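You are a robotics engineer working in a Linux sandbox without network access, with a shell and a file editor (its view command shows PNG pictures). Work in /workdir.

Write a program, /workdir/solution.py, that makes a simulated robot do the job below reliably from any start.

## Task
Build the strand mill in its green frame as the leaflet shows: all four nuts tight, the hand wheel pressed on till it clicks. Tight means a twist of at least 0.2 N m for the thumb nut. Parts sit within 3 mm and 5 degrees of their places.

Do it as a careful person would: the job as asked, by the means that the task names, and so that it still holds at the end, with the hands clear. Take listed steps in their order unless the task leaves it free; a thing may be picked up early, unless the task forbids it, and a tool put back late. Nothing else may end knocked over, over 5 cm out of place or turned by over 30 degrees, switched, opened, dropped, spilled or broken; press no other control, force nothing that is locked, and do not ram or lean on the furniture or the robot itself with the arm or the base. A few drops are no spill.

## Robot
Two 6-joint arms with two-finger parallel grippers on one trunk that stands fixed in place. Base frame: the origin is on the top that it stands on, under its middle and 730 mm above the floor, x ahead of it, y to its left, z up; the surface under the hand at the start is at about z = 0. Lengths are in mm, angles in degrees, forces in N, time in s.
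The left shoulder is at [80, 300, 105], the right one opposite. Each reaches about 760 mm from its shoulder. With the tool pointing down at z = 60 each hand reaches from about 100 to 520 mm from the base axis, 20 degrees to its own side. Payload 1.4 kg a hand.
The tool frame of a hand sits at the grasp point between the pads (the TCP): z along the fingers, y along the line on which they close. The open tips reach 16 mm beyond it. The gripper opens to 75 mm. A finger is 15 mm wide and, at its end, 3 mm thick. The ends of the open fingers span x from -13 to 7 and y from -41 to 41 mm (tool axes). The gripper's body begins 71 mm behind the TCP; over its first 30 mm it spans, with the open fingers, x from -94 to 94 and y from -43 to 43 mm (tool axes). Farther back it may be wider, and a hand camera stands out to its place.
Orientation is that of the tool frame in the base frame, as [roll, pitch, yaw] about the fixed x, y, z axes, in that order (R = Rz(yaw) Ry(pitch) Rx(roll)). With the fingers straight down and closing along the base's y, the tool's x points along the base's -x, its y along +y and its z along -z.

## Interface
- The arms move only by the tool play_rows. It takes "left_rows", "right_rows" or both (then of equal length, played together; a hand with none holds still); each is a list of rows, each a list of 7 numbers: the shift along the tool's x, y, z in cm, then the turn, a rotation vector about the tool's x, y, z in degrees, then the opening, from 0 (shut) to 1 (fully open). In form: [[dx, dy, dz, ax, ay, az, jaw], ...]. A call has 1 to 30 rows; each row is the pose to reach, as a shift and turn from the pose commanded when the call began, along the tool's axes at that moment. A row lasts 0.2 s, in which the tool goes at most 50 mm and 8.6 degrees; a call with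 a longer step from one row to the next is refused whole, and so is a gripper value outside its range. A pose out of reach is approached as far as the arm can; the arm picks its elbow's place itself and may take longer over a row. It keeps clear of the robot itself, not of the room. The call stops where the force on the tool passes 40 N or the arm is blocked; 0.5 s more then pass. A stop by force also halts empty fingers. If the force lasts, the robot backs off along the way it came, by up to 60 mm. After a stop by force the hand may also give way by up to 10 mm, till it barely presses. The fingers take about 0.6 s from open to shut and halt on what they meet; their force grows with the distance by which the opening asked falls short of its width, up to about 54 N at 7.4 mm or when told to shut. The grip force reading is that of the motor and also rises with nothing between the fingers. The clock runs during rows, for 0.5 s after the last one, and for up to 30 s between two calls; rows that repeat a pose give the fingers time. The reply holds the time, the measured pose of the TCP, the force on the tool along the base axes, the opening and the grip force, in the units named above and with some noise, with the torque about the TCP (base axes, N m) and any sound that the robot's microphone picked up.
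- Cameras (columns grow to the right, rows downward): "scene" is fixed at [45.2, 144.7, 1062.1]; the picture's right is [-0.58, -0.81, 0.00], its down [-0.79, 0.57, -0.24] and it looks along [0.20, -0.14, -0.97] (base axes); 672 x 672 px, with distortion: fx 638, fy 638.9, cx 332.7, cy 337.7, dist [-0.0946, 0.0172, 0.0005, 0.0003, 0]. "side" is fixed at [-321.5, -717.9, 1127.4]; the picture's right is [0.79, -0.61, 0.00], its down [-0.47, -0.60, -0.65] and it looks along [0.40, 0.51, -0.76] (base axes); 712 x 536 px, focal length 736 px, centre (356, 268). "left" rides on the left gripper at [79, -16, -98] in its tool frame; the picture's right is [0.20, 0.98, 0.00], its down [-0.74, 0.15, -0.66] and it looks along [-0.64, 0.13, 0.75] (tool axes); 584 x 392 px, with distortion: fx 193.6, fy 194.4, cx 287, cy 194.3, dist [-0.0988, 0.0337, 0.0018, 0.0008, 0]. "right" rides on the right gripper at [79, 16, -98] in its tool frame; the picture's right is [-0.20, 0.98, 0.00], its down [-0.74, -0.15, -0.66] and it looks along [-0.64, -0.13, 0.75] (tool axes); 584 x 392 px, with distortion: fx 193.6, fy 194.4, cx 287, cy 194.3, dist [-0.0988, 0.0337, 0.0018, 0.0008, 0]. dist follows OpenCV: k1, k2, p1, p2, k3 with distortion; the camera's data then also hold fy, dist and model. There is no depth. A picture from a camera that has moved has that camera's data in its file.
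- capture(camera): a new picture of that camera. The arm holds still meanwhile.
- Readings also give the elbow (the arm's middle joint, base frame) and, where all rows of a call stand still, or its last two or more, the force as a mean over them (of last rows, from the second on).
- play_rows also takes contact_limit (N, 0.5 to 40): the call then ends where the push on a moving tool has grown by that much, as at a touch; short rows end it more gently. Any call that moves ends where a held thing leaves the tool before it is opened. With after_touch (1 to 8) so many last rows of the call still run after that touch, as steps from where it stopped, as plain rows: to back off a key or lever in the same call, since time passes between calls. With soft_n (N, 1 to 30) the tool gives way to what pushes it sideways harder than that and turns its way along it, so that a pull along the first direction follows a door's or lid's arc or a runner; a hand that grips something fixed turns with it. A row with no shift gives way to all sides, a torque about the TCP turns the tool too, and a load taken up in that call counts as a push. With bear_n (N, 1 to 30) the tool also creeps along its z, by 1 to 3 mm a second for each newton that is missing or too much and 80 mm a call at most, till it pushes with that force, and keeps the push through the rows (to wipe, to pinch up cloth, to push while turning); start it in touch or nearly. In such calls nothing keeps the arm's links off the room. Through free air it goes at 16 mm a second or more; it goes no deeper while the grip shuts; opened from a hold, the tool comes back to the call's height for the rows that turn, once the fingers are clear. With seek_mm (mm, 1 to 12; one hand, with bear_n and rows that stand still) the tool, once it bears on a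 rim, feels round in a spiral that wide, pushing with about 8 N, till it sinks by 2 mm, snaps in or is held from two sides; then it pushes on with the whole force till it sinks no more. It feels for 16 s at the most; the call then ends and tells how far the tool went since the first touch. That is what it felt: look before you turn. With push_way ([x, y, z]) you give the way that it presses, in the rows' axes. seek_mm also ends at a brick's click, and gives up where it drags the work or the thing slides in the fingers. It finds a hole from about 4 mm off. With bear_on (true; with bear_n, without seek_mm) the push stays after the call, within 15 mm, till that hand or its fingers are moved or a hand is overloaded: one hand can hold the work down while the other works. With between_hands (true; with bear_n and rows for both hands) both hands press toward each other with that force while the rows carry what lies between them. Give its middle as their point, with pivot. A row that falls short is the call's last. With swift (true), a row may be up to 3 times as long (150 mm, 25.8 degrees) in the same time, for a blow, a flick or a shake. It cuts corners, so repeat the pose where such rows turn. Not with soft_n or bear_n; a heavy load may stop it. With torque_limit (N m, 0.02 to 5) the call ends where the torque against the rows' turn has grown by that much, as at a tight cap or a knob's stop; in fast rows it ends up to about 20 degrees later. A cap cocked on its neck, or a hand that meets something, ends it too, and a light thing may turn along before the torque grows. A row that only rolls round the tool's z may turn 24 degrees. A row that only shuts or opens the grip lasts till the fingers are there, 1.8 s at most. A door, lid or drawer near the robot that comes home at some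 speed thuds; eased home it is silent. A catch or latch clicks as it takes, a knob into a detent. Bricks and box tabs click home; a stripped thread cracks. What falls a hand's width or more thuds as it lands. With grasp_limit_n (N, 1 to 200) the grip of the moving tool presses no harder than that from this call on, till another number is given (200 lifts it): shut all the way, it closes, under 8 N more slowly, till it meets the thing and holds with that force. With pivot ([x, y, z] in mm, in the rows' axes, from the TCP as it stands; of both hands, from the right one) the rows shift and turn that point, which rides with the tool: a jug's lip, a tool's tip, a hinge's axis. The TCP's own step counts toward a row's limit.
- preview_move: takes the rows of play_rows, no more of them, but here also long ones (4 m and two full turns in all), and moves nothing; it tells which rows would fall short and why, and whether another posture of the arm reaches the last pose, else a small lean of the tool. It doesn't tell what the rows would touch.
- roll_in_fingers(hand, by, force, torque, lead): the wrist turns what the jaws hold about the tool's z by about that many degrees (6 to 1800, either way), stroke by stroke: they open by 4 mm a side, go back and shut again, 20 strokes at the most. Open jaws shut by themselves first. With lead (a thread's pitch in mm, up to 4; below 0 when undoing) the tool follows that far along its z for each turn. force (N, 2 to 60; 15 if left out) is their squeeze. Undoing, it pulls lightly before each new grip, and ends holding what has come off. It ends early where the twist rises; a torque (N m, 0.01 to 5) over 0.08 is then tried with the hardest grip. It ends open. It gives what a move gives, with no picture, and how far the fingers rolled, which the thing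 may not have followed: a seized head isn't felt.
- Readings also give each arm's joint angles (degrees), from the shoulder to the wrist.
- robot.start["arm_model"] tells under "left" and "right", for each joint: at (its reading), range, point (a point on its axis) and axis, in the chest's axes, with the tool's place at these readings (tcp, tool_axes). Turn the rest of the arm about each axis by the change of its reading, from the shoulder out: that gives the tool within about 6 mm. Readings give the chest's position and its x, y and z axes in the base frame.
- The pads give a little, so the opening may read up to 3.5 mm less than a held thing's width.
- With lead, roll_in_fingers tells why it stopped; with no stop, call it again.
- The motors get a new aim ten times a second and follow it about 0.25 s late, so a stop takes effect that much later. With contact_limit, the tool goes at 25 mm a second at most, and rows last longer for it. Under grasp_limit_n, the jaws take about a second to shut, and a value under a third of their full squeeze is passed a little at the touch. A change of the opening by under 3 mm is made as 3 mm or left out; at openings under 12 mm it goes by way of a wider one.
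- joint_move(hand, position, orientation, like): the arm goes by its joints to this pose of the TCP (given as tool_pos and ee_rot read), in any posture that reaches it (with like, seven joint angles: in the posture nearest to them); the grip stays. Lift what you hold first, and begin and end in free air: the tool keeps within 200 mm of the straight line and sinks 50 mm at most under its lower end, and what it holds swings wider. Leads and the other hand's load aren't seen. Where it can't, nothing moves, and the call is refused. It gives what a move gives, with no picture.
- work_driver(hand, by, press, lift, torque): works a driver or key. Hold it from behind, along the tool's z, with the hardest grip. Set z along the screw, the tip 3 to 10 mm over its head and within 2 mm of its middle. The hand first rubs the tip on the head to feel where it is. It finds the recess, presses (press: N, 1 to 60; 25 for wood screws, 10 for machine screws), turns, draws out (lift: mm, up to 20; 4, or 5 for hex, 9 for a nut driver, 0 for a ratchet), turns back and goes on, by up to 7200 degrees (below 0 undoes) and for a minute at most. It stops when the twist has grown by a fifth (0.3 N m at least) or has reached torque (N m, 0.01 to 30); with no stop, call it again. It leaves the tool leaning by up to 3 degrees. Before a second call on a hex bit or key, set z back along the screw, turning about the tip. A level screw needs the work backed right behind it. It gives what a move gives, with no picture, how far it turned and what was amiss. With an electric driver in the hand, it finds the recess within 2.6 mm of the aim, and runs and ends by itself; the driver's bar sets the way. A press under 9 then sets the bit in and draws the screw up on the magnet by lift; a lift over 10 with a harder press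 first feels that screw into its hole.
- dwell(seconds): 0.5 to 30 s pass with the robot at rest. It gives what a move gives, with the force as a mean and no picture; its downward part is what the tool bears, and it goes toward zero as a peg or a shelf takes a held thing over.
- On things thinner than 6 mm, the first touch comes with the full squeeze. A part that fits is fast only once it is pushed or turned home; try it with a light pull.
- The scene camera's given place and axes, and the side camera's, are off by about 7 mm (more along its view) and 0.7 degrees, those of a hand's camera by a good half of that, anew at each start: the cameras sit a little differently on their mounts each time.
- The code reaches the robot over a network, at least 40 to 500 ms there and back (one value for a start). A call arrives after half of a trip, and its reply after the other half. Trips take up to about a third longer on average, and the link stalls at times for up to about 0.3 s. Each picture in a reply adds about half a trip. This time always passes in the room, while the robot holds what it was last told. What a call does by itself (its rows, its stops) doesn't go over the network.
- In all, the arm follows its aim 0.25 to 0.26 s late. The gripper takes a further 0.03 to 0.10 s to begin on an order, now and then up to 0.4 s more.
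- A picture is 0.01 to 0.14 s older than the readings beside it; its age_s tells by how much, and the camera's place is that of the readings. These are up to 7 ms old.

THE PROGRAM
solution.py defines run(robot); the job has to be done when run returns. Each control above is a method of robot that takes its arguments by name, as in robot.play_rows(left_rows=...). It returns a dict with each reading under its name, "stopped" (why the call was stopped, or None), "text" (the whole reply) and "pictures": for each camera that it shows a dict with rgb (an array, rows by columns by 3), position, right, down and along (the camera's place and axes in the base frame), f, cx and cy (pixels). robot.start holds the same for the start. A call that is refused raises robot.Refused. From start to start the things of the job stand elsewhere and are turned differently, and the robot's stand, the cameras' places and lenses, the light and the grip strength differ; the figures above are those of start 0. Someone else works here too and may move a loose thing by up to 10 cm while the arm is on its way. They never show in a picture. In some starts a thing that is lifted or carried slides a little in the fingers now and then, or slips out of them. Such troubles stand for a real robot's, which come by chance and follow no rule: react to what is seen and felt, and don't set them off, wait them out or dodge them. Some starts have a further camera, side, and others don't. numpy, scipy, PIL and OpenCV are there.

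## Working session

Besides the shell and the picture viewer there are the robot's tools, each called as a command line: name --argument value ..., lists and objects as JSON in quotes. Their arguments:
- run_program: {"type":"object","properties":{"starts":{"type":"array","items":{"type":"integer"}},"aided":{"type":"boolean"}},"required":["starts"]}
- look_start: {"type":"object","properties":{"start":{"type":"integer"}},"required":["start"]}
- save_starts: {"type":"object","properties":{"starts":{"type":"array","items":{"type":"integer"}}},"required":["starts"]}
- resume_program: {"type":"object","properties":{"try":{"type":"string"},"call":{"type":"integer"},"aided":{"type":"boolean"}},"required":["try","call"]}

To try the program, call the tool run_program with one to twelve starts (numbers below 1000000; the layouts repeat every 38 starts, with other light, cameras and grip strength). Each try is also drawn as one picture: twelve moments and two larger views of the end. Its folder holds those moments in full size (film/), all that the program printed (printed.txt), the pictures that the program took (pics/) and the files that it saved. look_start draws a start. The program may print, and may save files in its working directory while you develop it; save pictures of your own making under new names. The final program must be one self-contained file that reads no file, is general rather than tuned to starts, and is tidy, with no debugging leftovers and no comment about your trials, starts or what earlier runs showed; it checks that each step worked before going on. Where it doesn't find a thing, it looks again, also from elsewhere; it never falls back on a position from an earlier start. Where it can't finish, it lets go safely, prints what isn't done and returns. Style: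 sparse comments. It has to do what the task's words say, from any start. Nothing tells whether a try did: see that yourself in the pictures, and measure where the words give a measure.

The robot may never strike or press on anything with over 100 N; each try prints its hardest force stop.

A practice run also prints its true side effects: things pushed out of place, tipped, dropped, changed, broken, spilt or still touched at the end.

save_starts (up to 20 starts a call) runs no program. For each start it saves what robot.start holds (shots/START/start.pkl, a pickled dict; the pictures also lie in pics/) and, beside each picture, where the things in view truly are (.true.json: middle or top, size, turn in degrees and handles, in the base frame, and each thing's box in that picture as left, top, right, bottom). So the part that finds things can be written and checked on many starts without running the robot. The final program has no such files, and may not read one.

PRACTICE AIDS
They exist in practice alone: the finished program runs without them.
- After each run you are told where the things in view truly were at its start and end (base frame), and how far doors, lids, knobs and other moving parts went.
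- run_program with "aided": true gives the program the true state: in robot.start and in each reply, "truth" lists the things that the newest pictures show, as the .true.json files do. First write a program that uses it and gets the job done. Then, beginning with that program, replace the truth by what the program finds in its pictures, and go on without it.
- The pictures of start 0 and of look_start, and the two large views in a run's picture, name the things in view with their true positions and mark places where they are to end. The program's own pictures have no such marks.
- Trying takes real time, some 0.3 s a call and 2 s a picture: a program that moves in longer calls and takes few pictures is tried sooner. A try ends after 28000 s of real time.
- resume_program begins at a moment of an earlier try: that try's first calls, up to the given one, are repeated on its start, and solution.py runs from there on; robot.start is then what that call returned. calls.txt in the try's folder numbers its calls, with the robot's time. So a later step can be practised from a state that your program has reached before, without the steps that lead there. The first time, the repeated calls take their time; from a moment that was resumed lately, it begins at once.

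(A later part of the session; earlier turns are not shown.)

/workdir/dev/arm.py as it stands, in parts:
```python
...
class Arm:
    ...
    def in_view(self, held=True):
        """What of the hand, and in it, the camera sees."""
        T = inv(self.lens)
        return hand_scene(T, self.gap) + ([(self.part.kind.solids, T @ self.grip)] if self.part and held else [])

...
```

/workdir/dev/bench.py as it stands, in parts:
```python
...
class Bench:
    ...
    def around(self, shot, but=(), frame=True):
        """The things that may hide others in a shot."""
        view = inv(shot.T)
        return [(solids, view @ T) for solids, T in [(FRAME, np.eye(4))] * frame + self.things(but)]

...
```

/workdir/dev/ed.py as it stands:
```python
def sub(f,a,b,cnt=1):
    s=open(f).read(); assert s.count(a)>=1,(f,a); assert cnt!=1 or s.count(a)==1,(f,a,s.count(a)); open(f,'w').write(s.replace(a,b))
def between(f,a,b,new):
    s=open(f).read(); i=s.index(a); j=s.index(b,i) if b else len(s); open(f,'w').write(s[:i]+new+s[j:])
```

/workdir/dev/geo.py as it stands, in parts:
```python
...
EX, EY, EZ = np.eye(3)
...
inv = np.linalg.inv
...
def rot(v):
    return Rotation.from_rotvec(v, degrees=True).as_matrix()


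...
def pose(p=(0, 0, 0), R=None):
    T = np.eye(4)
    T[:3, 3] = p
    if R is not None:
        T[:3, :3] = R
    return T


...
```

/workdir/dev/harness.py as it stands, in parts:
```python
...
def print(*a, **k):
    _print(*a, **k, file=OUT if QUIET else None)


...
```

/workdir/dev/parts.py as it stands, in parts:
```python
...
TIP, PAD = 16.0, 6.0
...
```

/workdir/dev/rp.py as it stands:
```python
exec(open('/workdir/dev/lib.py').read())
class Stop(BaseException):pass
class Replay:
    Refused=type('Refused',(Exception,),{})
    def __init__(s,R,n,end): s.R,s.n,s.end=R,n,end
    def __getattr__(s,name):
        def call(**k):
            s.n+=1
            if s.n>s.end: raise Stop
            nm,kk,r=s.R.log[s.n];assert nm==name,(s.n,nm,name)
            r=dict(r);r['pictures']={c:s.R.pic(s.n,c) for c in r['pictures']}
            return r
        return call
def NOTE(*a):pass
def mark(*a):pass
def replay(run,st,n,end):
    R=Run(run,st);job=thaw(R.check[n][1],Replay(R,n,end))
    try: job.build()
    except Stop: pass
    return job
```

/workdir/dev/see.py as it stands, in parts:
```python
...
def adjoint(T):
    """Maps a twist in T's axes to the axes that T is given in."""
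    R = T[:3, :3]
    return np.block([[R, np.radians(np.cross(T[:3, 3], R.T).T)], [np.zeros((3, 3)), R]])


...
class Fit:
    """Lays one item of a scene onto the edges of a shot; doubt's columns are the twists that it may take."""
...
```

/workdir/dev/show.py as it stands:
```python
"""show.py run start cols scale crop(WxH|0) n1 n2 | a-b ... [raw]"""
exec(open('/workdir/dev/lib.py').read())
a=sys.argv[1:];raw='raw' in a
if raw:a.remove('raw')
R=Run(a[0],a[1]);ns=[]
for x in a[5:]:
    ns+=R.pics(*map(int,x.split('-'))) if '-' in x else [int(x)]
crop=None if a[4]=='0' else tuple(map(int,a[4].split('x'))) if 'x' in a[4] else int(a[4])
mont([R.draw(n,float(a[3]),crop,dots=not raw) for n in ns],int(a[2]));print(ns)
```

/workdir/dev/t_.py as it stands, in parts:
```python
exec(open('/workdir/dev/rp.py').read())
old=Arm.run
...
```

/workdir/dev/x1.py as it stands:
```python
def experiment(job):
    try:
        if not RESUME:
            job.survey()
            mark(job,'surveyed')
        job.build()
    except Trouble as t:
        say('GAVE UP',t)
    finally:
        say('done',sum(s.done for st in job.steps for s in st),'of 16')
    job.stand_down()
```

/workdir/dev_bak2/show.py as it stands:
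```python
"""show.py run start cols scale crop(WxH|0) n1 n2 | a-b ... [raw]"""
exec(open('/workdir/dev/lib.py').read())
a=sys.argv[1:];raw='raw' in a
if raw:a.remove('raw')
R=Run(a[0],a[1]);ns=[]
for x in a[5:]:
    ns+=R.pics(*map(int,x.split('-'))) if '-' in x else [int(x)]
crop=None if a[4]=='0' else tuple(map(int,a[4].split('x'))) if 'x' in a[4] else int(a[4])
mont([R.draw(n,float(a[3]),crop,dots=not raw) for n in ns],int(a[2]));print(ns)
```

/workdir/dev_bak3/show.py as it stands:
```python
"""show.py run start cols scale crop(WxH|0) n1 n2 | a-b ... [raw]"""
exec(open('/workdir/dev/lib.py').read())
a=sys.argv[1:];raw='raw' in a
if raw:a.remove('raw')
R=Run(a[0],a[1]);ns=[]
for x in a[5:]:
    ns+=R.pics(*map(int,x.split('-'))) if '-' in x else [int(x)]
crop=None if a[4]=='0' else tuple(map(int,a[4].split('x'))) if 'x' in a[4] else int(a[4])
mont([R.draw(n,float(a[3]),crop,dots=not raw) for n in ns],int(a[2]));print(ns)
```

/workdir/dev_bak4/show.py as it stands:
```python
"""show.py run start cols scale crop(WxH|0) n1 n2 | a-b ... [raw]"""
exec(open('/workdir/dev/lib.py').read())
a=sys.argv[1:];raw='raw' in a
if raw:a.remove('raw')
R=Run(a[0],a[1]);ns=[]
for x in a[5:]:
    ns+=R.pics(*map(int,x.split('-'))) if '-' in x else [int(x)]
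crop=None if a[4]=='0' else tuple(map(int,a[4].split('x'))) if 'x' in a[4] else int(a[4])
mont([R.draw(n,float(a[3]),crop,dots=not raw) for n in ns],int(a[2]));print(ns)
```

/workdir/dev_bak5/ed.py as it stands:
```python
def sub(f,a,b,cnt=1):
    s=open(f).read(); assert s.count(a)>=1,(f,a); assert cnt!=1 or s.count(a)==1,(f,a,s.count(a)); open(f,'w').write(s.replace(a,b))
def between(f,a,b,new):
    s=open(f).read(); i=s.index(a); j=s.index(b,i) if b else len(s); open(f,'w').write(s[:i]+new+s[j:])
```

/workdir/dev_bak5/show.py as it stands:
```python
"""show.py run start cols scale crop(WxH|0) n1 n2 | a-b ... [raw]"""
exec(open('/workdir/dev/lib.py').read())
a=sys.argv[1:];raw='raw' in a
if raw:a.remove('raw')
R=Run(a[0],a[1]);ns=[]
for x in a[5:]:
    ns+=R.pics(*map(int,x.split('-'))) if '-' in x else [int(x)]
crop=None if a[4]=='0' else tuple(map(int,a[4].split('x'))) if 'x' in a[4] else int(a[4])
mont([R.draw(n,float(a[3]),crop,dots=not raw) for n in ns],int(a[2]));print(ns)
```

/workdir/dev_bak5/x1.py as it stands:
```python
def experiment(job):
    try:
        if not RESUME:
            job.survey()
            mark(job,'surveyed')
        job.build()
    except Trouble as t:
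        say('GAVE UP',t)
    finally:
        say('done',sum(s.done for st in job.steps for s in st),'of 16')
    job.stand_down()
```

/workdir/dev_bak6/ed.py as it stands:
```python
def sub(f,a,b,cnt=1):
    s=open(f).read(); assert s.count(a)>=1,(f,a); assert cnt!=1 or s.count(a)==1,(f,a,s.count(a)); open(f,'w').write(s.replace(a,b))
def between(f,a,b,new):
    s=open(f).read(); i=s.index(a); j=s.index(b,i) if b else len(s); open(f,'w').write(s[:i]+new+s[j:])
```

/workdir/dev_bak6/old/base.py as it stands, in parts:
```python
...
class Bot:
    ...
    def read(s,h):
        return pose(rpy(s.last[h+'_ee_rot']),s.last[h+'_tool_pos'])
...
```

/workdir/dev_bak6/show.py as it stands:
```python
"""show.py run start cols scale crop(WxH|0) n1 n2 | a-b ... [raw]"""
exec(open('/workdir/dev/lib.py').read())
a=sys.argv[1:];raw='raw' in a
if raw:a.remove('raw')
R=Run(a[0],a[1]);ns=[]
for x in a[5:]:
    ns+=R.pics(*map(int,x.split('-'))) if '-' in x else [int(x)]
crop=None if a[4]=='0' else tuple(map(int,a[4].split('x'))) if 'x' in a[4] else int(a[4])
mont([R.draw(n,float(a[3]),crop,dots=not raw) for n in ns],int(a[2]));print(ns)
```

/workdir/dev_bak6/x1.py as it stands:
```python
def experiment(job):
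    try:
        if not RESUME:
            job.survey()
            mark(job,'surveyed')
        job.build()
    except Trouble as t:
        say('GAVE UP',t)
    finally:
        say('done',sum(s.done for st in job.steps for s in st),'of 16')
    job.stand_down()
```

```bash
cd /workdir/dev; python3 build.py x1.py; cat build.py
```

```text
2439 lines
"""build.py [final] [exp.py] [run start call]"""
import sys,re,pickle,glob,base64,zlib
MODS=['geo','see','parts','chain','room','find','arm','bench','plan','job']
a=sys.argv[1:]
src=''.join(open(f'/workdir/dev/{m}.py').read() for m in MODS)
if a[:1]==['final']:
    src='\n'.join(l for l in src.split('\n') if not l.rstrip().endswith('#D'))
else:
    src+=open('/workdir/dev/harness.py').read()
    if a and a[0].endswith('.py'): src+='\n'+open(a.pop(0)).read()
    res=None
    if a:
        run,st,call=a
        ck=pickle.load(open(glob.glob(f'/workdir/runs/{int(run):03d}_start{st}*/log.pkl')[0],'rb'))[2][int(call)]
        print('resume at',ck[0]);res=(int(call),base64.b64encode(zlib.compress(ck[1])).decode())
    src+=f'\nRESUME = {res!r}\n'
compile(src,'s','exec');open('/workdir/solution.py','w').write(src);print(src.count('\n'),'lines')
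```

run_program --starts '[37,57,74,67,1001,1002,1003,1004,1005,1006,1007,1008]' --aided true

```text
start 37: the program ran to its end; ended at 1836 s after 929 calls; force stops 0; side effects: none; picture: runs/037_start37/film.png
truly, at the start (base frame, mm): brass bearing block middle [212.0, 102.0, 13.0], turned -5.0 degrees; black spacer block middle [164.0, -72.0, 16.0], turned -53.0 degrees; brass bearing block middle [372.0, 180.0, 13.0], turned -62.0 degrees; brass bearing block middle [216.0, 45.0, 13.0], turned -155.0 degrees; black spacer block middle [401.0, 130.0, 16.0], turned -146.0 degrees; brass bearing block middle [229.0, 156.0, 13.0], turned -103.0 degrees; steel roller middle [253.0, 334.0, 25.0], turned 0.0 degrees; red rubber roller middle [317.0, 345.0, 25.0], turned 0.0 degrees; clamp bar middle [365.0, -146.0, 18.0], turned -90.0 degrees; clamp bar middle [365.0, -204.0, 18.0], turned -90.0 degrees; blue strand guide middle [335.0, -310.0, 46.0], turned -90.0 degrees; thumb nut middle [203.0, -20.0, 8.0], turned -76.0 degrees; thumb nut middle [254.0, -160.0, 8.0], turned 134.0 degrees; thumb nut middle [176.0, -388.0, 8.0], turned -117.0 degrees; thumb nut middle [401.0, -313.0, 8.0], turned -22.0 degrees; wooden hand wheel middle [247.0, -276.0, 16.0], turned -141.0 degrees
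truly, at the end (base frame, mm): brass bearing block middle [335.0, -35.0, 58.0], turned -90.0 degrees; black spacer block middle [335.0, -35.0, 87.0], turned -90.0 degrees; brass bearing block middle [335.0, -35.0, 115.0], turned -90.0 degrees; brass bearing block middle [335.0, 55.0, 58.0], turned -90.0 degrees; black spacer block middle [335.0, 55.0, 87.0], turned -90.0 degrees; brass bearing block middle [335.0, 55.0, 115.0], turned -90.0 degrees; steel roller middle [335.0, 1.0, 71.0], turned 0.0 degrees; red rubber roller middle [335.0, 11.0, 102.0], turned 180.0 degrees; clamp bar middle [334.0, 55.0, 132.0], turned -90.0 degrees; clamp bar middle [334.0, -35.0, 132.0], turned -89.0 degrees; blue strand guide middle [277.0, 10.0, 57.0], turned 90.0 degrees; thumb nut middle [309.0, 55.0, 144.0], turned -146.0 degrees; thumb nut middle [361.0, 55.0, 144.0], turned 94.0 degrees; thumb nut middle [361.0, -35.0, 144.0], turned -48.0 degrees; thumb nut middle [309.0, -35.0, 144.0], turned 4.0 degrees; wooden hand wheel middle [335.0, -69.0, 71.0], turned -180.0 degrees
doubt lower left brass block 0.21 n13 [-0.05  0.18 -0.87] 69
peck front right thumb nut [0. 0.] [ 0.28 -0.08] 0.6 639
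peck front right thumb nut [-1.  1.] [-0.03  0.82] 1.3 642
!sound 891 snap
peck strand guide [0. 0.] [-0.07 -0.88] -1.4 918
done 16 of 16
calls 929 cpu 280

start 57: the program ran to its end; ended at 1804 s after 952 calls; force stops 0; side effects: none; picture: runs/037_start57/film.png
truly, at the start (base frame, mm): brass bearing block middle [67.0, 449.0, 13.0], turned -76.0 degrees; black spacer block middle [145.0, 193.0, 16.0], turned 82.0 degrees; brass bearing block middle [378.0, 240.0, 13.0], turned -74.0 degrees; brass bearing block middle [216.0, 306.0, 13.0], turned 129.0 degrees; black spacer block middle [373.0, -4.0, 16.0], turned -6.0 degrees; brass bearing block middle [277.0, 333.0, 13.0], turned -129.0 degrees; steel roller middle [203.0, 434.0, 25.0], turned 0.0 degrees; red rubber roller middle [267.0, 445.0, 25.0], turned 0.0 degrees; clamp bar middle [315.0, -46.0, 18.0], turned -90.0 degrees; clamp bar middle [315.0, -104.0, 18.0], turned -90.0 degrees; blue strand guide middle [285.0, -210.0, 46.0], turned -90.0 degrees; thumb nut middle [271.0, 233.0, 8.0], turned -27.0 degrees; thumb nut middle [229.0, -1.0, 8.0], turned -86.0 degrees; thumb nut middle [403.0, -161.0, 8.0], turned 175.0 degrees; thumb nut middle [175.0, 35.0, 8.0], turned 82.0 degrees; wooden hand wheel middle [34.0, -140.0, 16.0], turned 35.0 degrees
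truly, at the end (base frame, mm): brass bearing block middle [285.0, 65.0, 58.0], turned -90.0 degrees; black spacer block middle [285.0, 65.0, 87.0], turned 90.0 degrees; brass bearing block middle [285.0, 65.0, 115.0], turned -90.0 degrees; brass bearing block middle [285.0, 155.0, 58.0], turned 90.0 degrees; black spacer block middle [285.0, 155.0, 87.0], turned 90.0 degrees; brass bearing block middle [285.0, 155.0, 115.0], turned -90.0 degrees; steel roller middle [285.0, 101.0, 71.0], turned 0.0 degrees; red rubber roller middle [285.0, 111.0, 102.0], turned 180.0 degrees; clamp bar middle [284.0, 65.0, 132.0], turned -91.0 degrees; clamp bar middle [286.0, 155.0, 132.0], turned -91.0 degrees; blue strand guide middle [226.0, 110.0, 57.0], turned -90.0 degrees; thumb nut middle [311.0, 155.0, 144.0], turned -48.0 degrees; thumb nut middle [259.0, 65.0, 144.0], turned -40.0 degrees; thumb nut middle [311.0, 65.0, 144.0], turned -162.0 degrees; thumb nut middle [259.0, 155.0, 144.0], turned 143.0 degrees; wooden hand wheel middle [285.0, 31.0, 71.0], turned 0.0 degrees
set down steel roller [ 86.59 272.36] -5 153
peck right spacer block [0. 0.] [-0.5   0.18] -2.7 249
peck back left thumb nut [0. 0.] [0.42 0.51] 0.5 439
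peck back right thumb nut [0. 0.] [ 0.29 -0.86] 1.1 763
TROUBLE 855 no free way for the right arm
set down hand wheel [ -90.42 -176.85] -5 879
!sound 919 snap
done 16 of 16
calls 952 cpu 325

start 74: the simulator could not run this start; take another

start 67: the program ran to its end; ended at 2236 s after 955 calls; force stops 0; side effects: none; picture: runs/037_start67/film.png
truly, at the start (base frame, mm): brass bearing block middle [165.0, 49.0, 13.0], turned 89.0 degrees; black spacer block middle [422.0, 197.0, 16.0], turned 99.0 degrees; brass bearing block middle [291.0, 164.0, 13.0], turned -55.0 degrees; brass bearing block middle [483.0, 237.0, 13.0], turned 103.0 degrees; black spacer block middle [212.0, -45.0, 16.0], turned 162.0 degrees; brass bearing block middle [451.0, 117.0, 13.0], turned -88.0 degrees; steel roller middle [253.0, 334.0, 25.0], turned 0.0 degrees; red rubber roller middle [317.0, 345.0, 25.0], turned 0.0 degrees; clamp bar middle [365.0, -146.0, 18.0], turned -90.0 degrees; clamp bar middle [365.0, -204.0, 18.0], turned -90.0 degrees; blue strand guide middle [335.0, -310.0, 46.0], turned -90.0 degrees; thumb nut middle [503.0, -290.0, 8.0], turned -101.0 degrees; thumb nut middle [159.0, -109.0, 8.0], turned 0.0 degrees; thumb nut middle [479.0, -396.0, 8.0], turned 44.0 degrees; thumb nut middle [458.0, -83.0, 8.0], turned -173.0 degrees; wooden hand wheel middle [219.0, -421.0, 16.0], turned -84.0 degrees
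truly, at the end (base frame, mm): brass bearing block middle [335.0, -35.0, 58.0], turned -90.0 degrees; black spacer block middle [335.0, 55.0, 87.0], turned 90.0 degrees; brass bearing block middle [335.0, -35.0, 115.0], turned -90.0 degrees; brass bearing block middle [335.0, 55.0, 58.0], turned 90.0 degrees; black spacer block middle [335.0, -35.0, 87.0], turned 90.0 degrees; brass bearing block middle [335.0, 55.0, 115.0], turned -90.0 degrees; steel roller middle [335.0, 1.0, 71.0], turned 0.0 degrees; red rubber roller middle [335.0, 11.0, 102.0], turned -180.0 degrees; clamp bar middle [335.0, 55.0, 132.0], turned -90.0 degrees; clamp bar middle [334.0, -35.0, 132.0], turned -90.0 degrees; blue strand guide middle [276.0, 10.0, 57.0], turned 90.0 degrees; thumb nut middle [361.0, 55.0, 144.0], turned -136.0 degrees; thumb nut middle [309.0, 55.0, 144.0], turned 87.0 degrees; thumb nut middle [361.0, -35.0, 144.0], turned 1.0 degrees; thumb nut middle [309.0, -35.0, 144.0], turned 123.0 degrees; wooden hand wheel middle [336.0, -69.0, 71.0], turned -180.0 degrees
doubt lower left brass block 0.24 n11 [-0.05  0.6  -0.67] 72
peck back left thumb nut [0. 0.] [ 0.31 -0.59] 0.1 746
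!sound 890 snap
peck strand guide [0. 0.] [-0.42 -0.24] -1.4 919
peck strand guide [1. 1.] [-0.21  0.37] -2.5 924
peck strand guide [-1.   1.5] [-1.13  1.36] -2.7 929
peck strand guide [2. 0.] [ 1.9 -0.4] -2.4 934
peck strand guide [-0.5 -2. ] [-1.16 -2.5 ] -2.2 939
peck strand guide [0.5 2. ] [0.6  1.69] -2.3 944
done 16 of 16
calls 955 cpu 278

start 1001: the program ran to its end; ended at 2115 s after 956 calls; force stops 0; side effects: none; picture: runs/037_start1001/film.png
truly, at the start (base frame, mm): brass bearing block middle [98.0, 13.0, 13.0], turned 17.0 degrees; black spacer block middle [447.0, 378.0, 16.0], turned -157.0 degrees; brass bearing block middle [244.0, 148.0, 13.0], turned -123.0 degrees; brass bearing block middle [323.0, 110.0, 13.0], turned -79.0 degrees; black spacer block middle [372.0, 105.0, 16.0], turned -122.0 degrees; brass bearing block middle [450.0, 34.0, 13.0], turned -88.0 degrees; steel roller middle [253.0, 284.0, 25.0], turned 0.0 degrees; red rubber roller middle [317.0, 295.0, 25.0], turned 0.0 degrees; clamp bar middle [365.0, -196.0, 18.0], turned -90.0 degrees; clamp bar middle [365.0, -254.0, 18.0], turned -90.0 degrees; blue strand guide middle [335.0, -360.0, 46.0], turned -90.0 degrees; thumb nut middle [169.0, -57.0, 8.0], turned -1.0 degrees; thumb nut middle [420.0, -80.0, 8.0], turned -72.0 degrees; thumb nut middle [201.0, -299.0, 8.0], turned 4.0 degrees; thumb nut middle [439.0, -279.0, 8.0], turned -68.0 degrees; wooden hand wheel middle [483.0, -392.0, 16.0], turned 172.0 degrees
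truly, at the end (base frame, mm): brass bearing block middle [335.0, -85.0, 58.0], turned -90.0 degrees; black spacer block middle [335.0, -85.0, 87.0], turned -90.0 degrees; brass bearing block middle [335.0, 5.0, 115.0], turned 90.0 degrees; brass bearing block middle [335.0, 5.0, 58.0], turned -90.0 degrees; black spacer block middle [335.0, 5.0, 87.0], turned -90.0 degrees; brass bearing block middle [335.0, -85.0, 115.0], turned 90.0 degrees; steel roller middle [335.0, -49.0, 71.0], turned -180.0 degrees; red rubber roller middle [335.0, -39.0, 102.0], turned -180.0 degrees; clamp bar middle [335.0, 6.0, 132.0], turned -90.0 degrees; clamp bar middle [334.0, -84.0, 132.0], turned -90.0 degrees; blue strand guide middle [277.0, -40.0, 57.0], turned 90.0 degrees; thumb nut middle [361.0, -85.0, 144.0], turned -63.0 degrees; thumb nut middle [309.0, 5.0, 144.0], turned 140.0 degrees; thumb nut middle [361.0, 5.0, 144.0], turned -145.0 degrees; thumb nut middle [309.0, -85.0, 144.0], turned -109.0 degrees; wooden hand wheel middle [336.0, -119.0, 71.0], turned -180.0 degrees
rocked lower right brass block 3 28 1.3 60
peck left spacer block [0. 0.] [0.79 0.22] -3.3 159
!stopped 285 stopped in row 15 (left hand): the held thing left the tool; the commanded pose is now the measured 
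!sound 285 thud
TROUBLE 285 the left arm stopped in row 15 (left hand): the held thing left the tool; the commanded po
forget brass block [-146.63  133.1    52.74] 285
part brass block [-146.93  110.97    9.35] -180 0.0 0.69 0.67 288
set down brass block [ -93.43 -363.67] -3 318
!stopped 335 stopped in row 5 (right hand): the held thing left the tool; the commanded pose is now the measured 
TROUBLE 335 the right arm stopped in row 5 (right hand): the held thing left the tool; the commanded p
forget brass block [ -19.56 -287.07  150.44] 335
part brass block [ -38.31 -338.27   13.  ] -52 -1.0 0.60 0.47 338
!stopped 352 stopped in row 6 (right hand): the held thing left the tool; the commanded pose is now the measured 
TROUBLE 352 the right arm stopped in row 6 (right hand): the held thing left the tool; the commanded p
forget brass block [ -14.77 -245.38  135.4 ] 352
part brass block [ -71.21 -189.13   14.4 ] 94 0.0 0.57 0.47 355
peck back right thumb nut [0. 0.] [ 0.41 -0.3 ] 1.1 574
!sound 921 snap
done 16 of 16
calls 956 cpu 305

start 1002: the simulator could not run this start; take another

start 1003: the simulator could not run this start; take another

start 1004: the simulator could not run this start; take another

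start 1005: the simulator could not run this start; take another

start 1006: the simulator could not run this start; take another

start 1007: the simulator could not run this start; take another

start 1008: the program ran to its end; ended at 2212 s after 996 calls; force stops 0; side effects: none; picture: runs/037_start1008/film.png
truly, at the start (base frame, mm): brass bearing block middle [413.0, -63.0, 13.0], turned -86.0 degrees; black spacer block middle [273.0, 134.0, 16.0], turned 152.0 degrees; brass bearing block middle [327.0, 52.0, 13.0], turned -72.0 degrees; brass bearing block middle [441.0, -9.0, 13.0], turned 55.0 degrees; black spacer block middle [411.0, 155.0, 16.0], turned 101.0 degrees; brass bearing block middle [329.0, 139.0, 13.0], turned -114.0 degrees; steel roller middle [253.0, 234.0, 25.0], turned 0.0 degrees; red rubber roller middle [317.0, 245.0, 25.0], turned 0.0 degrees; clamp bar middle [365.0, -246.0, 18.0], turned -90.0 degrees; clamp bar middle [365.0, -304.0, 18.0], turned -90.0 degrees; blue strand guide middle [335.0, -410.0, 46.0], turned -90.0 degrees; thumb nut middle [220.0, -288.0, 8.0], turned -124.0 degrees; thumb nut middle [500.0, -395.0, 8.0], turned 113.0 degrees; thumb nut middle [451.0, -154.0, 8.0], turned 89.0 degrees; thumb nut middle [206.0, -174.0, 8.0], turned 9.0 degrees; wooden hand wheel middle [203.0, -415.0, 16.0], turned -24.0 degrees
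truly, at the end (base frame, mm): brass bearing block middle [335.0, -45.0, 58.0], turned -90.0 degrees; black spacer block middle [335.0, -135.0, 87.0], turned 90.0 degrees; brass bearing block middle [335.0, -135.0, 115.0], turned -90.0 degrees; brass bearing block middle [335.0, -135.0, 58.0], turned 90.0 degrees; black spacer block middle [335.0, -45.0, 87.0], turned 90.0 degrees; brass bearing block middle [335.0, -45.0, 115.0], turned -90.0 degrees; steel roller middle [335.0, -99.0, 71.0], turned -180.0 degrees; red rubber roller middle [335.0, -90.0, 102.0], turned -180.0 degrees; clamp bar middle [335.0, -44.0, 132.0], turned -90.0 degrees; clamp bar middle [335.0, -135.0, 132.0], turned -90.0 degrees; blue strand guide middle [277.0, -90.0, 57.0], turned 90.0 degrees; thumb nut middle [361.0, -135.0, 144.0], turned -98.0 degrees; thumb nut middle [361.0, -45.0, 144.0], turned 76.0 degrees; thumb nut middle [309.0, -135.0, 144.0], turned 120.0 degrees; thumb nut middle [309.0, -45.0, 144.0], turned -37.0 degrees; wooden hand wheel middle [336.0, -169.0, 71.0], turned -180.0 degrees
set down brass block [-181.43   68.17] -3 77
!stopped 125 stopped in row 5 (left hand): the held thing left the tool; the commanded pose is now the measured o
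TROUBLE 125 the left arm stopped in row 5 (left hand): the held thing left the tool; the commanded pos
forget steel roller [-79.27 335.64  55.04] 125
part steel roller [-80.59 336.08  18.68] -2 1.0 0.50 0.67 128
peck left spacer block [0. 0.] [ 0.17 -0.29] -3.4 227
slid hand wheel 850 [ 5.85  0.19  6.04 -0.01  0.08 -0.02]
unsure over hand wheel (np.True_, np.False_) 850
unsure over hand wheel (np.True_, np.False_) 853
peck hand wheel [0. 0.] [ 2.04 -0.32] -3.7 861
peck hand wheel [-1.   0.5] [ 1.66 -0.79] -3.3 866
peck hand wheel [0.  1.5] [2.55 0.84] -3.6 871
peck hand wheel [-1.5 -0.5] [ 1.28 -1.75] -2.9 876
peck hand wheel [-1.  -1.5] [ 0.5  -3.13] -3.0 881
peck hand wheel [0.5 2. ] [2.92 0.83] -2.9 886
TROUBLE 905 the hand wheel does not click
set down hand wheel [-103.04 -306.13] -5 916
!sound 958 snap
peck strand guide [0. 0.] [-0.23 -1.26] -2.9 984
done 16 of 16
calls 996 cpu 296
```

```bash
cd /workdir; ls runs | grep ^037; for d in runs/037_start74 runs/037_start1002; do ls -la $d; tail -5 $d/*.txt; done; free -m; df -h /workdir | tail -1; du -sh runs; nproc; uptime
```

```text
037_start1001
037_start1002
037_start1003
037_start1005
037_start1006
037_start1007
037_start1008
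037_start37
037_start57
037_start67
037_start74
total 192
drwxr-xr-x   4 agent agent   4096 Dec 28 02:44 .
drwxr-xr-x 122 agent agent   4096 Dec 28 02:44 ..
drwxr-xr-x   2 agent agent  40960 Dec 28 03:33 .link
drwxr-xr-x   2 agent agent  12288 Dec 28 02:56 pics
-rw-r--r--   1 agent agent   1271 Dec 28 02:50 printed.txt
-rw-r--r--   1 agent agent 125658 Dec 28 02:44 solution.py
!sound 384 thud
TROUBLE 384 the left arm stopped in row 6 (left hand): the held thing left the tool; the commanded pos
forget brass block [ 25.58 150.93  83.73] 384
part brass block [ 84.11 116.31  13.  ] -136 -1.0 0.58 0.29 388
set down brass block [-28.84 185.31] -5 413
total 192
drwxr-xr-x   4 agent agent   4096 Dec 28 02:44 .
drwxr-xr-x 122 agent agent   4096 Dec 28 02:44 ..
drwxr-xr-x   2 agent agent  40960 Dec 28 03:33 .link
drwxr-xr-x   2 agent agent  12288 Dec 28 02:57 pics
-rw-r--r--   1 agent agent    102 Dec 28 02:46 printed.txt
-rw-r--r--   1 agent agent 125658 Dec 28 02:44 solution.py
peck lower right brass block [0. 0.] [0.31 0.33] -3.5 86
set down steel roller [ 80.37 254.42] -5 125
               total        used        free      shared  buff/cache   available
Mem:            3984         404        3125          13         706        3580
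Swap:              0           0           0
/dev/vda        252G   13G   69G  16% /
9.2G	runs
2
 03:36:42 up 10:51,  0 users,  load average: 0.80, 10.87, 15.87
```

```bash
cd /workdir/runs; for s in 74 1002 1003 1005 1006 1007; do echo "== $s $(ls 037_start$s/pics | tail -1) $(stat -c %y 037_start$s/pics | cut -c12-19)"; cut -c1-110 037_start$s/printed.txt; done; ls -la --time-style=full-iso 037_start74/.link | tail -4; dmesg 2>/dev/null | tail -5; for s in 37 57 67 1001 1008; do stat -c %y 037_start$s/log.pkl; done; du -sh 037_start37/*
```

```text
== 74 910_right.png 02:56:31
rocked lower left brass block 3 51 2.5 95
rocked lower left brass block 2 43 0.5 97
doubt lower left brass block 0.22 n14 [-0.09  0.35 -1.34] 103
!stopped 160 stopped in row 7 (right hand): the held thing left the tool; the commanded pose is now the measur
!sound 160 thud
TROUBLE 160 the right arm stopped in row 7 (right hand): the held thing left the tool; the commanded p
forget spacer block [-108.21   23.86  213.06] 160
part spacer block [-102.41   11.69    9.35] 156 0.0 0.84 0.74 163
!stopped 183 stopped in row 9 (left hand): the held thing left the tool; the commanded pose is now the measure
!sound 183 thud
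TROUBLE 183 the left arm stopped in row 9 (left hand): the held thing left the tool; the commanded pos
forget spacer block [-35.86  61.94 176.97] 183
part spacer block [-82.68 127.7   15.5 ] 29 1.0 0.78 0.44 186
set down spacer block [-207.96  -87.31] -5 258
!stopped 384 stopped in row 6 (left hand): the held thing left the tool; the commanded pose is now the measure
!sound 384 thud
TROUBLE 384 the left arm stopped in row 6 (left hand): the held thing left the tool; the commanded pos
forget brass block [ 25.58 150.93  83.73] 384
part brass block [ 84.11 116.31  13.  ] -136 -1.0 0.58 0.29 388
set down brass block [-28.84 185.31] -5 413
== 1002 891_left.png 02:57:20
peck lower right brass block [0. 0.] [0.31 0.33] -3.5 86
set down steel roller [ 80.37 254.42] -5 125
== 1003 892_right.png 02:56:09
doubt lower left brass block 0.18 n7 [0.08 0.81 3.49] 94
set down brass block [ 72.25 218.02] -5 120
set down steel roller [-154.55 -256.12] -5 179
set down spacer block [ 72.25 218.02] -3 278
set down brass block [ 47.15 193.12] -5 402
TROUBLE 826 there is no way to take a thumb nut
TROUBLE 830 there is no way to take a thumb nut
== 1005 915_right.png 02:56:28
TROUBLE 237 the brass block does not lie as it did
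forget brass block [ 88.24 162.25  13.  ] 244
part brass block [112.53 212.41  13.  ] 176 -1.0 0.54 0.39 244
!sound 843 snap
== 1006 910_right.png 02:56:29
TROUBLE 29 the brass block does not lie as it did
forget brass block [ 78.8  260.49  13.  ] 65
set down spacer block [-199.97   46.29] -5 193
doubt back right thumb nut 0.22 n20 [ 0.28  0.07 -0.38] 759
== 1007 891_right.png 02:56:30
set down steel roller [ 88.26 280.87] -5 122
-rw-r--r-- 1 agent agent   469 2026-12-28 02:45:30.257387290 +0000 call98
-rw-r--r-- 1 agent agent   477 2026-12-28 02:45:30.825387314 +0000 call99
-rw-r--r-- 1 agent agent     5 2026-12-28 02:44:01.721432854 +0000 pid
-rw-r--r-- 1 agent agent     0 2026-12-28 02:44:03.021383610 +0000 up
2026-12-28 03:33:51.029509640 +0000
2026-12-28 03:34:16.229510702 +0000
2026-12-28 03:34:51.949512209 +0000
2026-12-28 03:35:17.449513285 +0000
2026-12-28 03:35:47.377514547 +0000
20K	037_start37/calls.txt
2.2M	037_start37/film
1.1M	037_start37/film.png
63M	037_start37/log.pkl
52K	037_start37/out.txt
52M	037_start37/pics
4.0K	037_start37/printed.txt
124K	037_start37/solution.py
```

```bash
cd /workdir/runs; rm -rf 037_start{74,1002,1003,1005,1006,1007}/.link; grep -h "guide.*felt" 03[2567]*/out.txt | cut -c1-70 | paste - - ; grep -h "wheel.*felt" 03[2567]*/out.txt | cut -c1-60 | paste - -;  grep -n -A48 "slid hand wheel" 037_start1008/out.txt | cut -c1-170 | grep -v "press"; cd ../dev; python3 show.py 37 1008 4 2 400x400 840-856 
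```

```text
strand guide right felt [-0.21  0.06  0.  ] 912	strand guide left felt [0.19 0.14 0.  ] 1060
strand guide right felt [ 0.65 -0.46  0.  ] 940	strand guide right felt [-0.46  0.1   0.  ] 903
strand guide right felt [-0.47  0.1   0.  ] 927	strand guide right felt [-0.64  0.8   0.  ] 999
strand guide right felt [-1.29  1.08  0.  ] 916	strand guide right felt [-0.42 -0.73  0.  ] 1023
strand guide right felt [0.61 0.15 0.  ] 936	strand guide right felt [ 0.56 -0.31  0.  ] 1011
strand guide right felt [0.99 0.06 0.  ] 885	strand guide left felt [0.09 0.1  0.  ] 883
strand guide left felt [-0.73  0.28  0.  ] 945	strand guide right felt [ 0.68 -0.33  0.  ] 952
strand guide right felt [ 0.64 -0.1   0.  ] 882	strand guide right felt [-0.17  2.24  0.  ] 977
strand guide right felt [-0.04  1.13  0.  ] 1008	strand guide left felt [-0.46  0.31  0.  ] 929
strand guide right felt [-0.13  0.27  0.  ] 950	strand guide right felt [-0.57  1.17  0.  ] 990
strand guide right felt [-0.01  1.6   0.  ] 923	strand guide right felt [-0.33  0.35  0.  ] 946
strand guide right felt [-2.07  0.36  0.  ] 949	
hand wheel right felt [ 2.81  0.   -2.85] 873	hand wheel right felt [ 2.04  0.   -1.71] 1017
hand wheel right felt [ 0.53  0.   -1.16] 901	hand wheel right felt [ 0.13  0.   -1.13] 865
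hand wheel right felt [ 1.24  0.   -1.23] 888	hand wheel right felt [ 0.42  0.   -1.38] 965
hand wheel right felt [-0.38  0.    0.1 ] 871	hand wheel right felt [ 0.15  0.   -1.54] 983
hand wheel right felt [-0.17  0.   -1.46] 898	hand wheel right felt [ 0.67  0.   -2.2 ] 970
hand wheel right felt [-0.4   0.   -1.49] 846	hand wheel left felt [ 1.21  0.   -0.92] 841
hand wheel right felt [ 0.19  0.   -0.63] 898	hand wheel right felt [0.77 0.   1.05] 912
hand wheel right felt [ 0.48  0.   -0.99] 841	hand wheel right felt [ 0.18  0.   -0.87] 915
hand wheel right felt [-0.36  0.   -0.52] 958	hand wheel right felt [ 0.45  0.   -1.1 ] 883
hand wheel right felt [-0.23  0.   -0.86] 915	hand wheel right felt [-2.73  0.   -0.06] 891
hand wheel right felt [ 1.01  0.   -0.52] 948	hand wheel right felt [-0.12  0.   -1.73] 883
hand wheel right felt [-0.66  0.   -0.46] 908	hand wheel right felt [-0.05  0.   -0.85] 881
668:>> slid hand wheel 850 [ 5.85  0.19  6.04 -0.01  0.08 -0.02]
669->> unsure over hand wheel (np.True_, np.False_) 850
670-  hover 31 [-0.25 -0.01 -0.02  0.31 -0.41 -0.35] -> [ 0.09  7.81  0.37 -0.75 -0.62 -0.09]
671-  frame right 0.79 n175 s2.6 True 853 [ 0.65 -0.4   0.52 -0.03  0.16 -0.03]
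672-  grip 0.24 n45 s3.0 853 [ 2.45 -0.01  1.73  0.02 -0.07 -0.02] free 0.26 n50 [ 2.31 -0.07  2.89  0.09 -0.45 -0.06]
673->> unsure over hand wheel (np.True_, np.False_) 853
674-  hover 31 [ 0.12 -0.41 -0.23  0.14 -0.12  0.31] -> [-1.34  3.7   0.07 -0.02  0.21 -0.09]
675-  frame right 0.84 n183 s2.2 True 857 [-0.67 -0.06 -0.31 -0.08 -0.12  0.02]
676-  grip 0.26 n54 s1.3 857 [-0.13  0.    1.24  0.03 -0.12 -0.03] free 0.27 n54 [-0.27 -0.01  1.89  0.11 -0.09 -0.08]
677-  hover 20 [ 0.47  0.46 -0.19 -0.18  0.22  0.28] -> [ 0.84  1.11  0.17  0.22  0.04 -0.16]
682->> peck hand wheel [0. 0.] [ 2.04 -0.32] -3.7 861
687->> peck hand wheel [-1.   0.5] [ 1.66 -0.79] -3.3 866
692->> peck hand wheel [0.  1.5] [2.55 0.84] -3.6 871
697->> peck hand wheel [-1.5 -0.5] [ 1.28 -1.75] -2.9 876
702->> peck hand wheel [-1.  -1.5] [ 0.5  -3.13] -3.0 881
707->> peck hand wheel [0.5 2. ] [2.92 0.83] -2.9 886
712-hand wheel right felt [-2.73  0.   -0.06] 891
716-  push 3.0 [ -4.5 -11.8   1.1] [ 0.02 -0.01  0.13] [-1.73 -3.31 -1.06] [] 895
[840, 842, 844, 847, 850, 853]
```

View /workdir/m1.png

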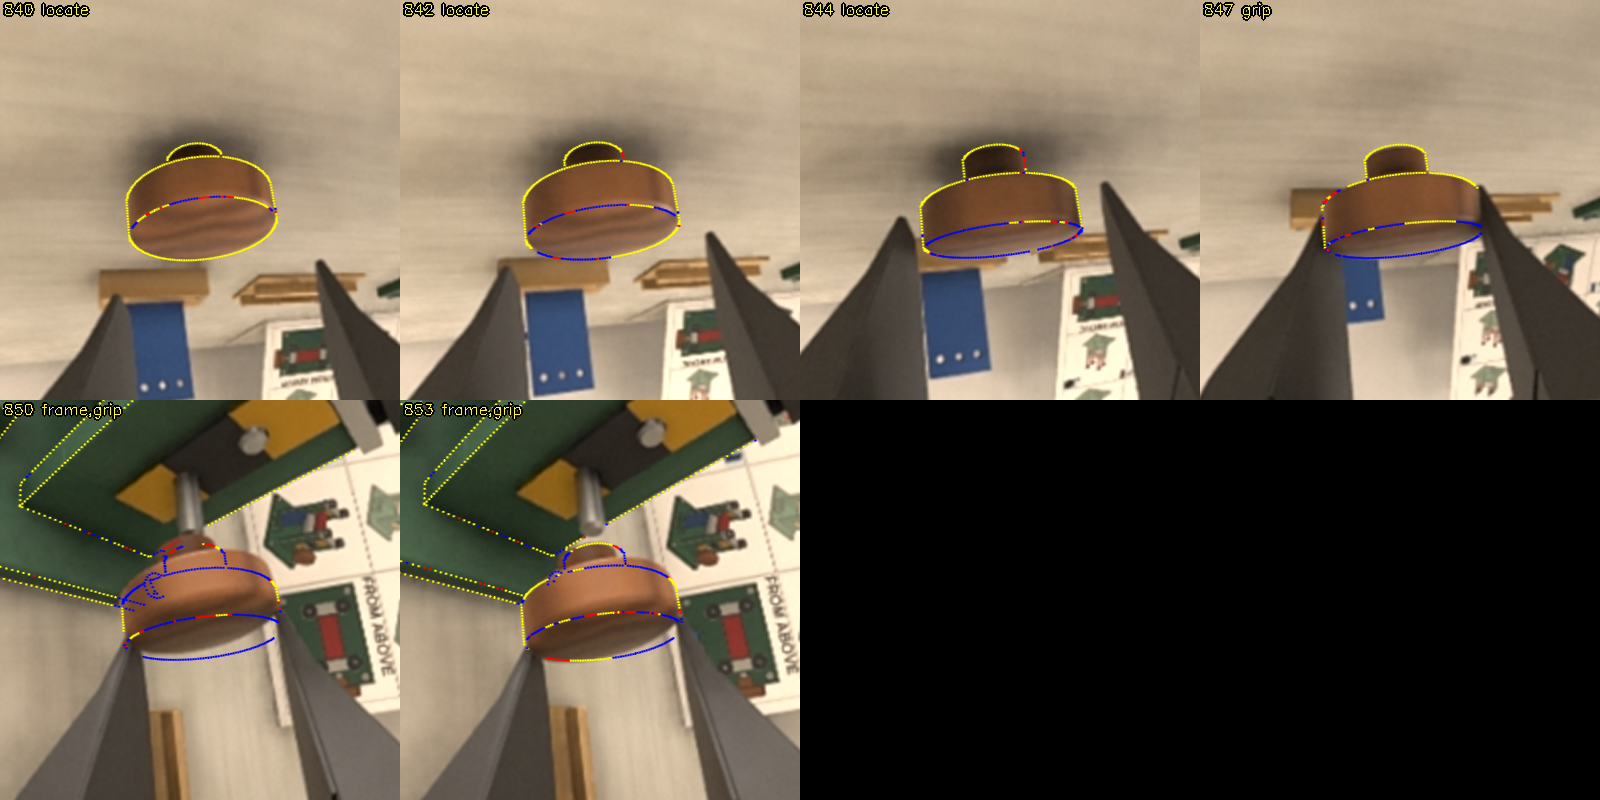

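```bash
cd /workdir/dev; cat ../runs/03[567]*/out.txt | grep "^  grip" | awk '{print $2}' | sort -n | awk '{a[NR]=$1} END{print NR; for(p=1;p<=50;p+=4) printf "%d%%:%s ",p,a[int(NR*p/100)]; print ""}'
python3 - <<'EOF'
from ed import *
between('job.py','        solids, T = arm.part.kind.solids, inv(arm.lens) @ arm.grip\n',"        print('  grip %.2f",'''        others, wide = arm.in_view(False) + self.around(shot), (9, 6, 4, 3, 2, 2)

        def fitted(doubt, reaches, turn=0):
            grip = pose(EZ * (TIP - PAD), rot(EY * turn)) @ pose(EZ * (PAD - TIP)) @ arm.grip
            return Fit(shot, [(arm.part.kind.solids, inv(arm.lens) @ grip)] + others, 0, adjoint(inv(grip)) @ np.diag(doubt), reaches)

        fit, moved = fitted((1, 0.2, 1, 0.2, 0.3, 0.2), (3, 2, 2)), fitted((5, 0.3, 5, 0.3, 0.5, 0.3), wide)
        turned = max((fitted((5, 0.3, 5, 0.6, 6, 0.6), wide, turn) for turn in ((0,) if moved.score > 0.5 else range(-30, 31, 10))),
                     key=lambda f: f.count)
        free = turned if turned.count > 1.12 * moved.count else moved
''')
EOF
grep "^# 8" ../runs/037_start1008/out.txt; cat > t2_.py <<'EOF'
exec(open('/workdir/dev/rp.py').read())
replay(*map(int,sys.argv[1:5]))
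EOF
python3 t2_.py 37 1008 $(grep "^# 8" ../runs/037_start1008/out.txt | tail -1 | cut -d' ' -f2) 851 2>&1 | tail -8 | cut -c1-200
```

```text
1034
1%:0.36 5%:0.46 9%:0.51 13%:0.54 17%:0.57 21%:0.59 25%:0.61 29%:0.63 33%:0.65 37%:0.66 41%:0.68 45%:0.69 49%:0.70 
# 80 done t=174
# 82 done t=179
# 835 done t=1974
# 838 done t=1980
  locate hand wheel 0.45 a0.86 n103 s0.5 True 842 [-0.07  0.38 -0.2 ] [-0.03 -0.07 -0.08 -0.06  0.01  0.03]
  locate hand wheel 0.42 a0.80 n103 s0.7 True 844 [ 0.12  0.36 -0.34] [ 0.09 -0.    0.04 -0.04  0.09  0.01]
  gap 52.1 54 57.6
  grip 0.42 n87 s1.2 847 [-0.12  0.04 -0.12  0.04 -0.35 -0.03] free 0.43 n90 [ 0.08  0.11 -0.53  0.07 -0.68 -0.07]
  frame right 0.74 n179 s1.9 True 850 [-1.02  0.   -0.22 -0.24 -0.14 -0.42]
  grip 0.04 n7 s1.1 850 [ 0.98 -0.05  0.38  0.01  0.    0.  ] free 0.29 n59 [ 8.23  0.18  8.84  0.6  -2.62 -0.42]
>> slid hand wheel 850 [ 8.23  0.18  8.84  0.6  -2.62 -0.42]
  hover 31 [-0.25 -0.01 -0.02  0.31 -0.41 -0.35] -> [ 0.18 11.17  0.14 -2.72 -0.58 -2.08]
```

```bash
cd /workdir/dev; ls; wc -l geo.py see.py parts.py chain.py room.py find.py arm.py bench.py plan.py job.py; cat build.py; cat x1.py; free -m
```

```text
arm.py
ba2.pkl
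ba2.py
bench.py
build.py
c1.py
c2.py
c3.py
c4.py
c5.py
c6.py
c7.py
c8.py
cal.pkl
chain.py
ck.py
d1.py
d2.py
d3.py
d4.py
d5.py
dbg.py
e1.py
e2.py
e3.py
e4.py
e5.py
e6.py
e7.py
e8.py
ed.py
f1.py
f2.py
find.py
fing.pkl
fr.pkl
fr2.pkl
fr3.pkl
g1.py
geo.py
grip.pkl
h1.py
harness.py
job.py
k1.py
lib.py
mills.pkl
mont.py
o1.txt
o2.txt
old
p1.py
p2.py
p3.py
p4.py
p5.py
p6.py
p7.py
p7a.txt
p7b.txt
parts.py
plan.py
prev.pkl
prev2.pkl
q1.py
q2.py
q3.py
q4.py
room.py
rp.py
s1.py
s2.py
s3.py
see.py
show.py
stats.pkl
t1.py
t2_.py
t_.py
t_tip.py
tr.py
v1.py
v2.py
w1.py
x1.py
x2.py
x3.py
x4.py
x5.py
x6.py
   127 geo.py
   283 see.py
   116 parts.py
    96 chain.py
    74 room.py
   188 find.py
   229 arm.py
   384 bench.py
   255 plan.py
   525 job.py
  2277 total
"""build.py [final] [exp.py] [run start call]"""
import sys,re,pickle,glob,base64,zlib
MODS=['geo','see','parts','chain','room','find','arm','bench','plan','job']
a=sys.argv[1:]
src=''.join(open(f'/workdir/dev/{m}.py').read() for m in MODS)
if a[:1]==['final']:
    src='\n'.join(l for l in src.split('\n') if not l.rstrip().endswith('#D'))
else:
    src+=open('/workdir/dev/harness.py').read()
    if a and a[0].endswith('.py'): src+='\n'+open(a.pop(0)).read()
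    res=None
    if a:
        run,st,call=a
        ck=pickle.load(open(glob.glob(f'/workdir/runs/{int(run):03d}_start{st}*/log.pkl')[0],'rb'))[2][int(call)]
        print('resume at',ck[0]);res=(int(call),base64.b64encode(zlib.compress(ck[1])).decode())
    src+=f'\nRESUME = {res!r}\n'
compile(src,'s','exec');open('/workdir/solution.py','w').write(src);print(src.count('\n'),'lines')
def experiment(job):
    try:
        if not RESUME:
            job.survey()
            mark(job,'surveyed')
        job.build()
    except Trouble as t:
        say('GAVE UP',t)
    finally:
        say('done',sum(s.done for st in job.steps for s in st),'of 16')
    job.stand_down()
               total        used        free      shared  buff/cache   available
Mem:            3984         388        3056          13         788        3596
Swap:              0           0           0
```

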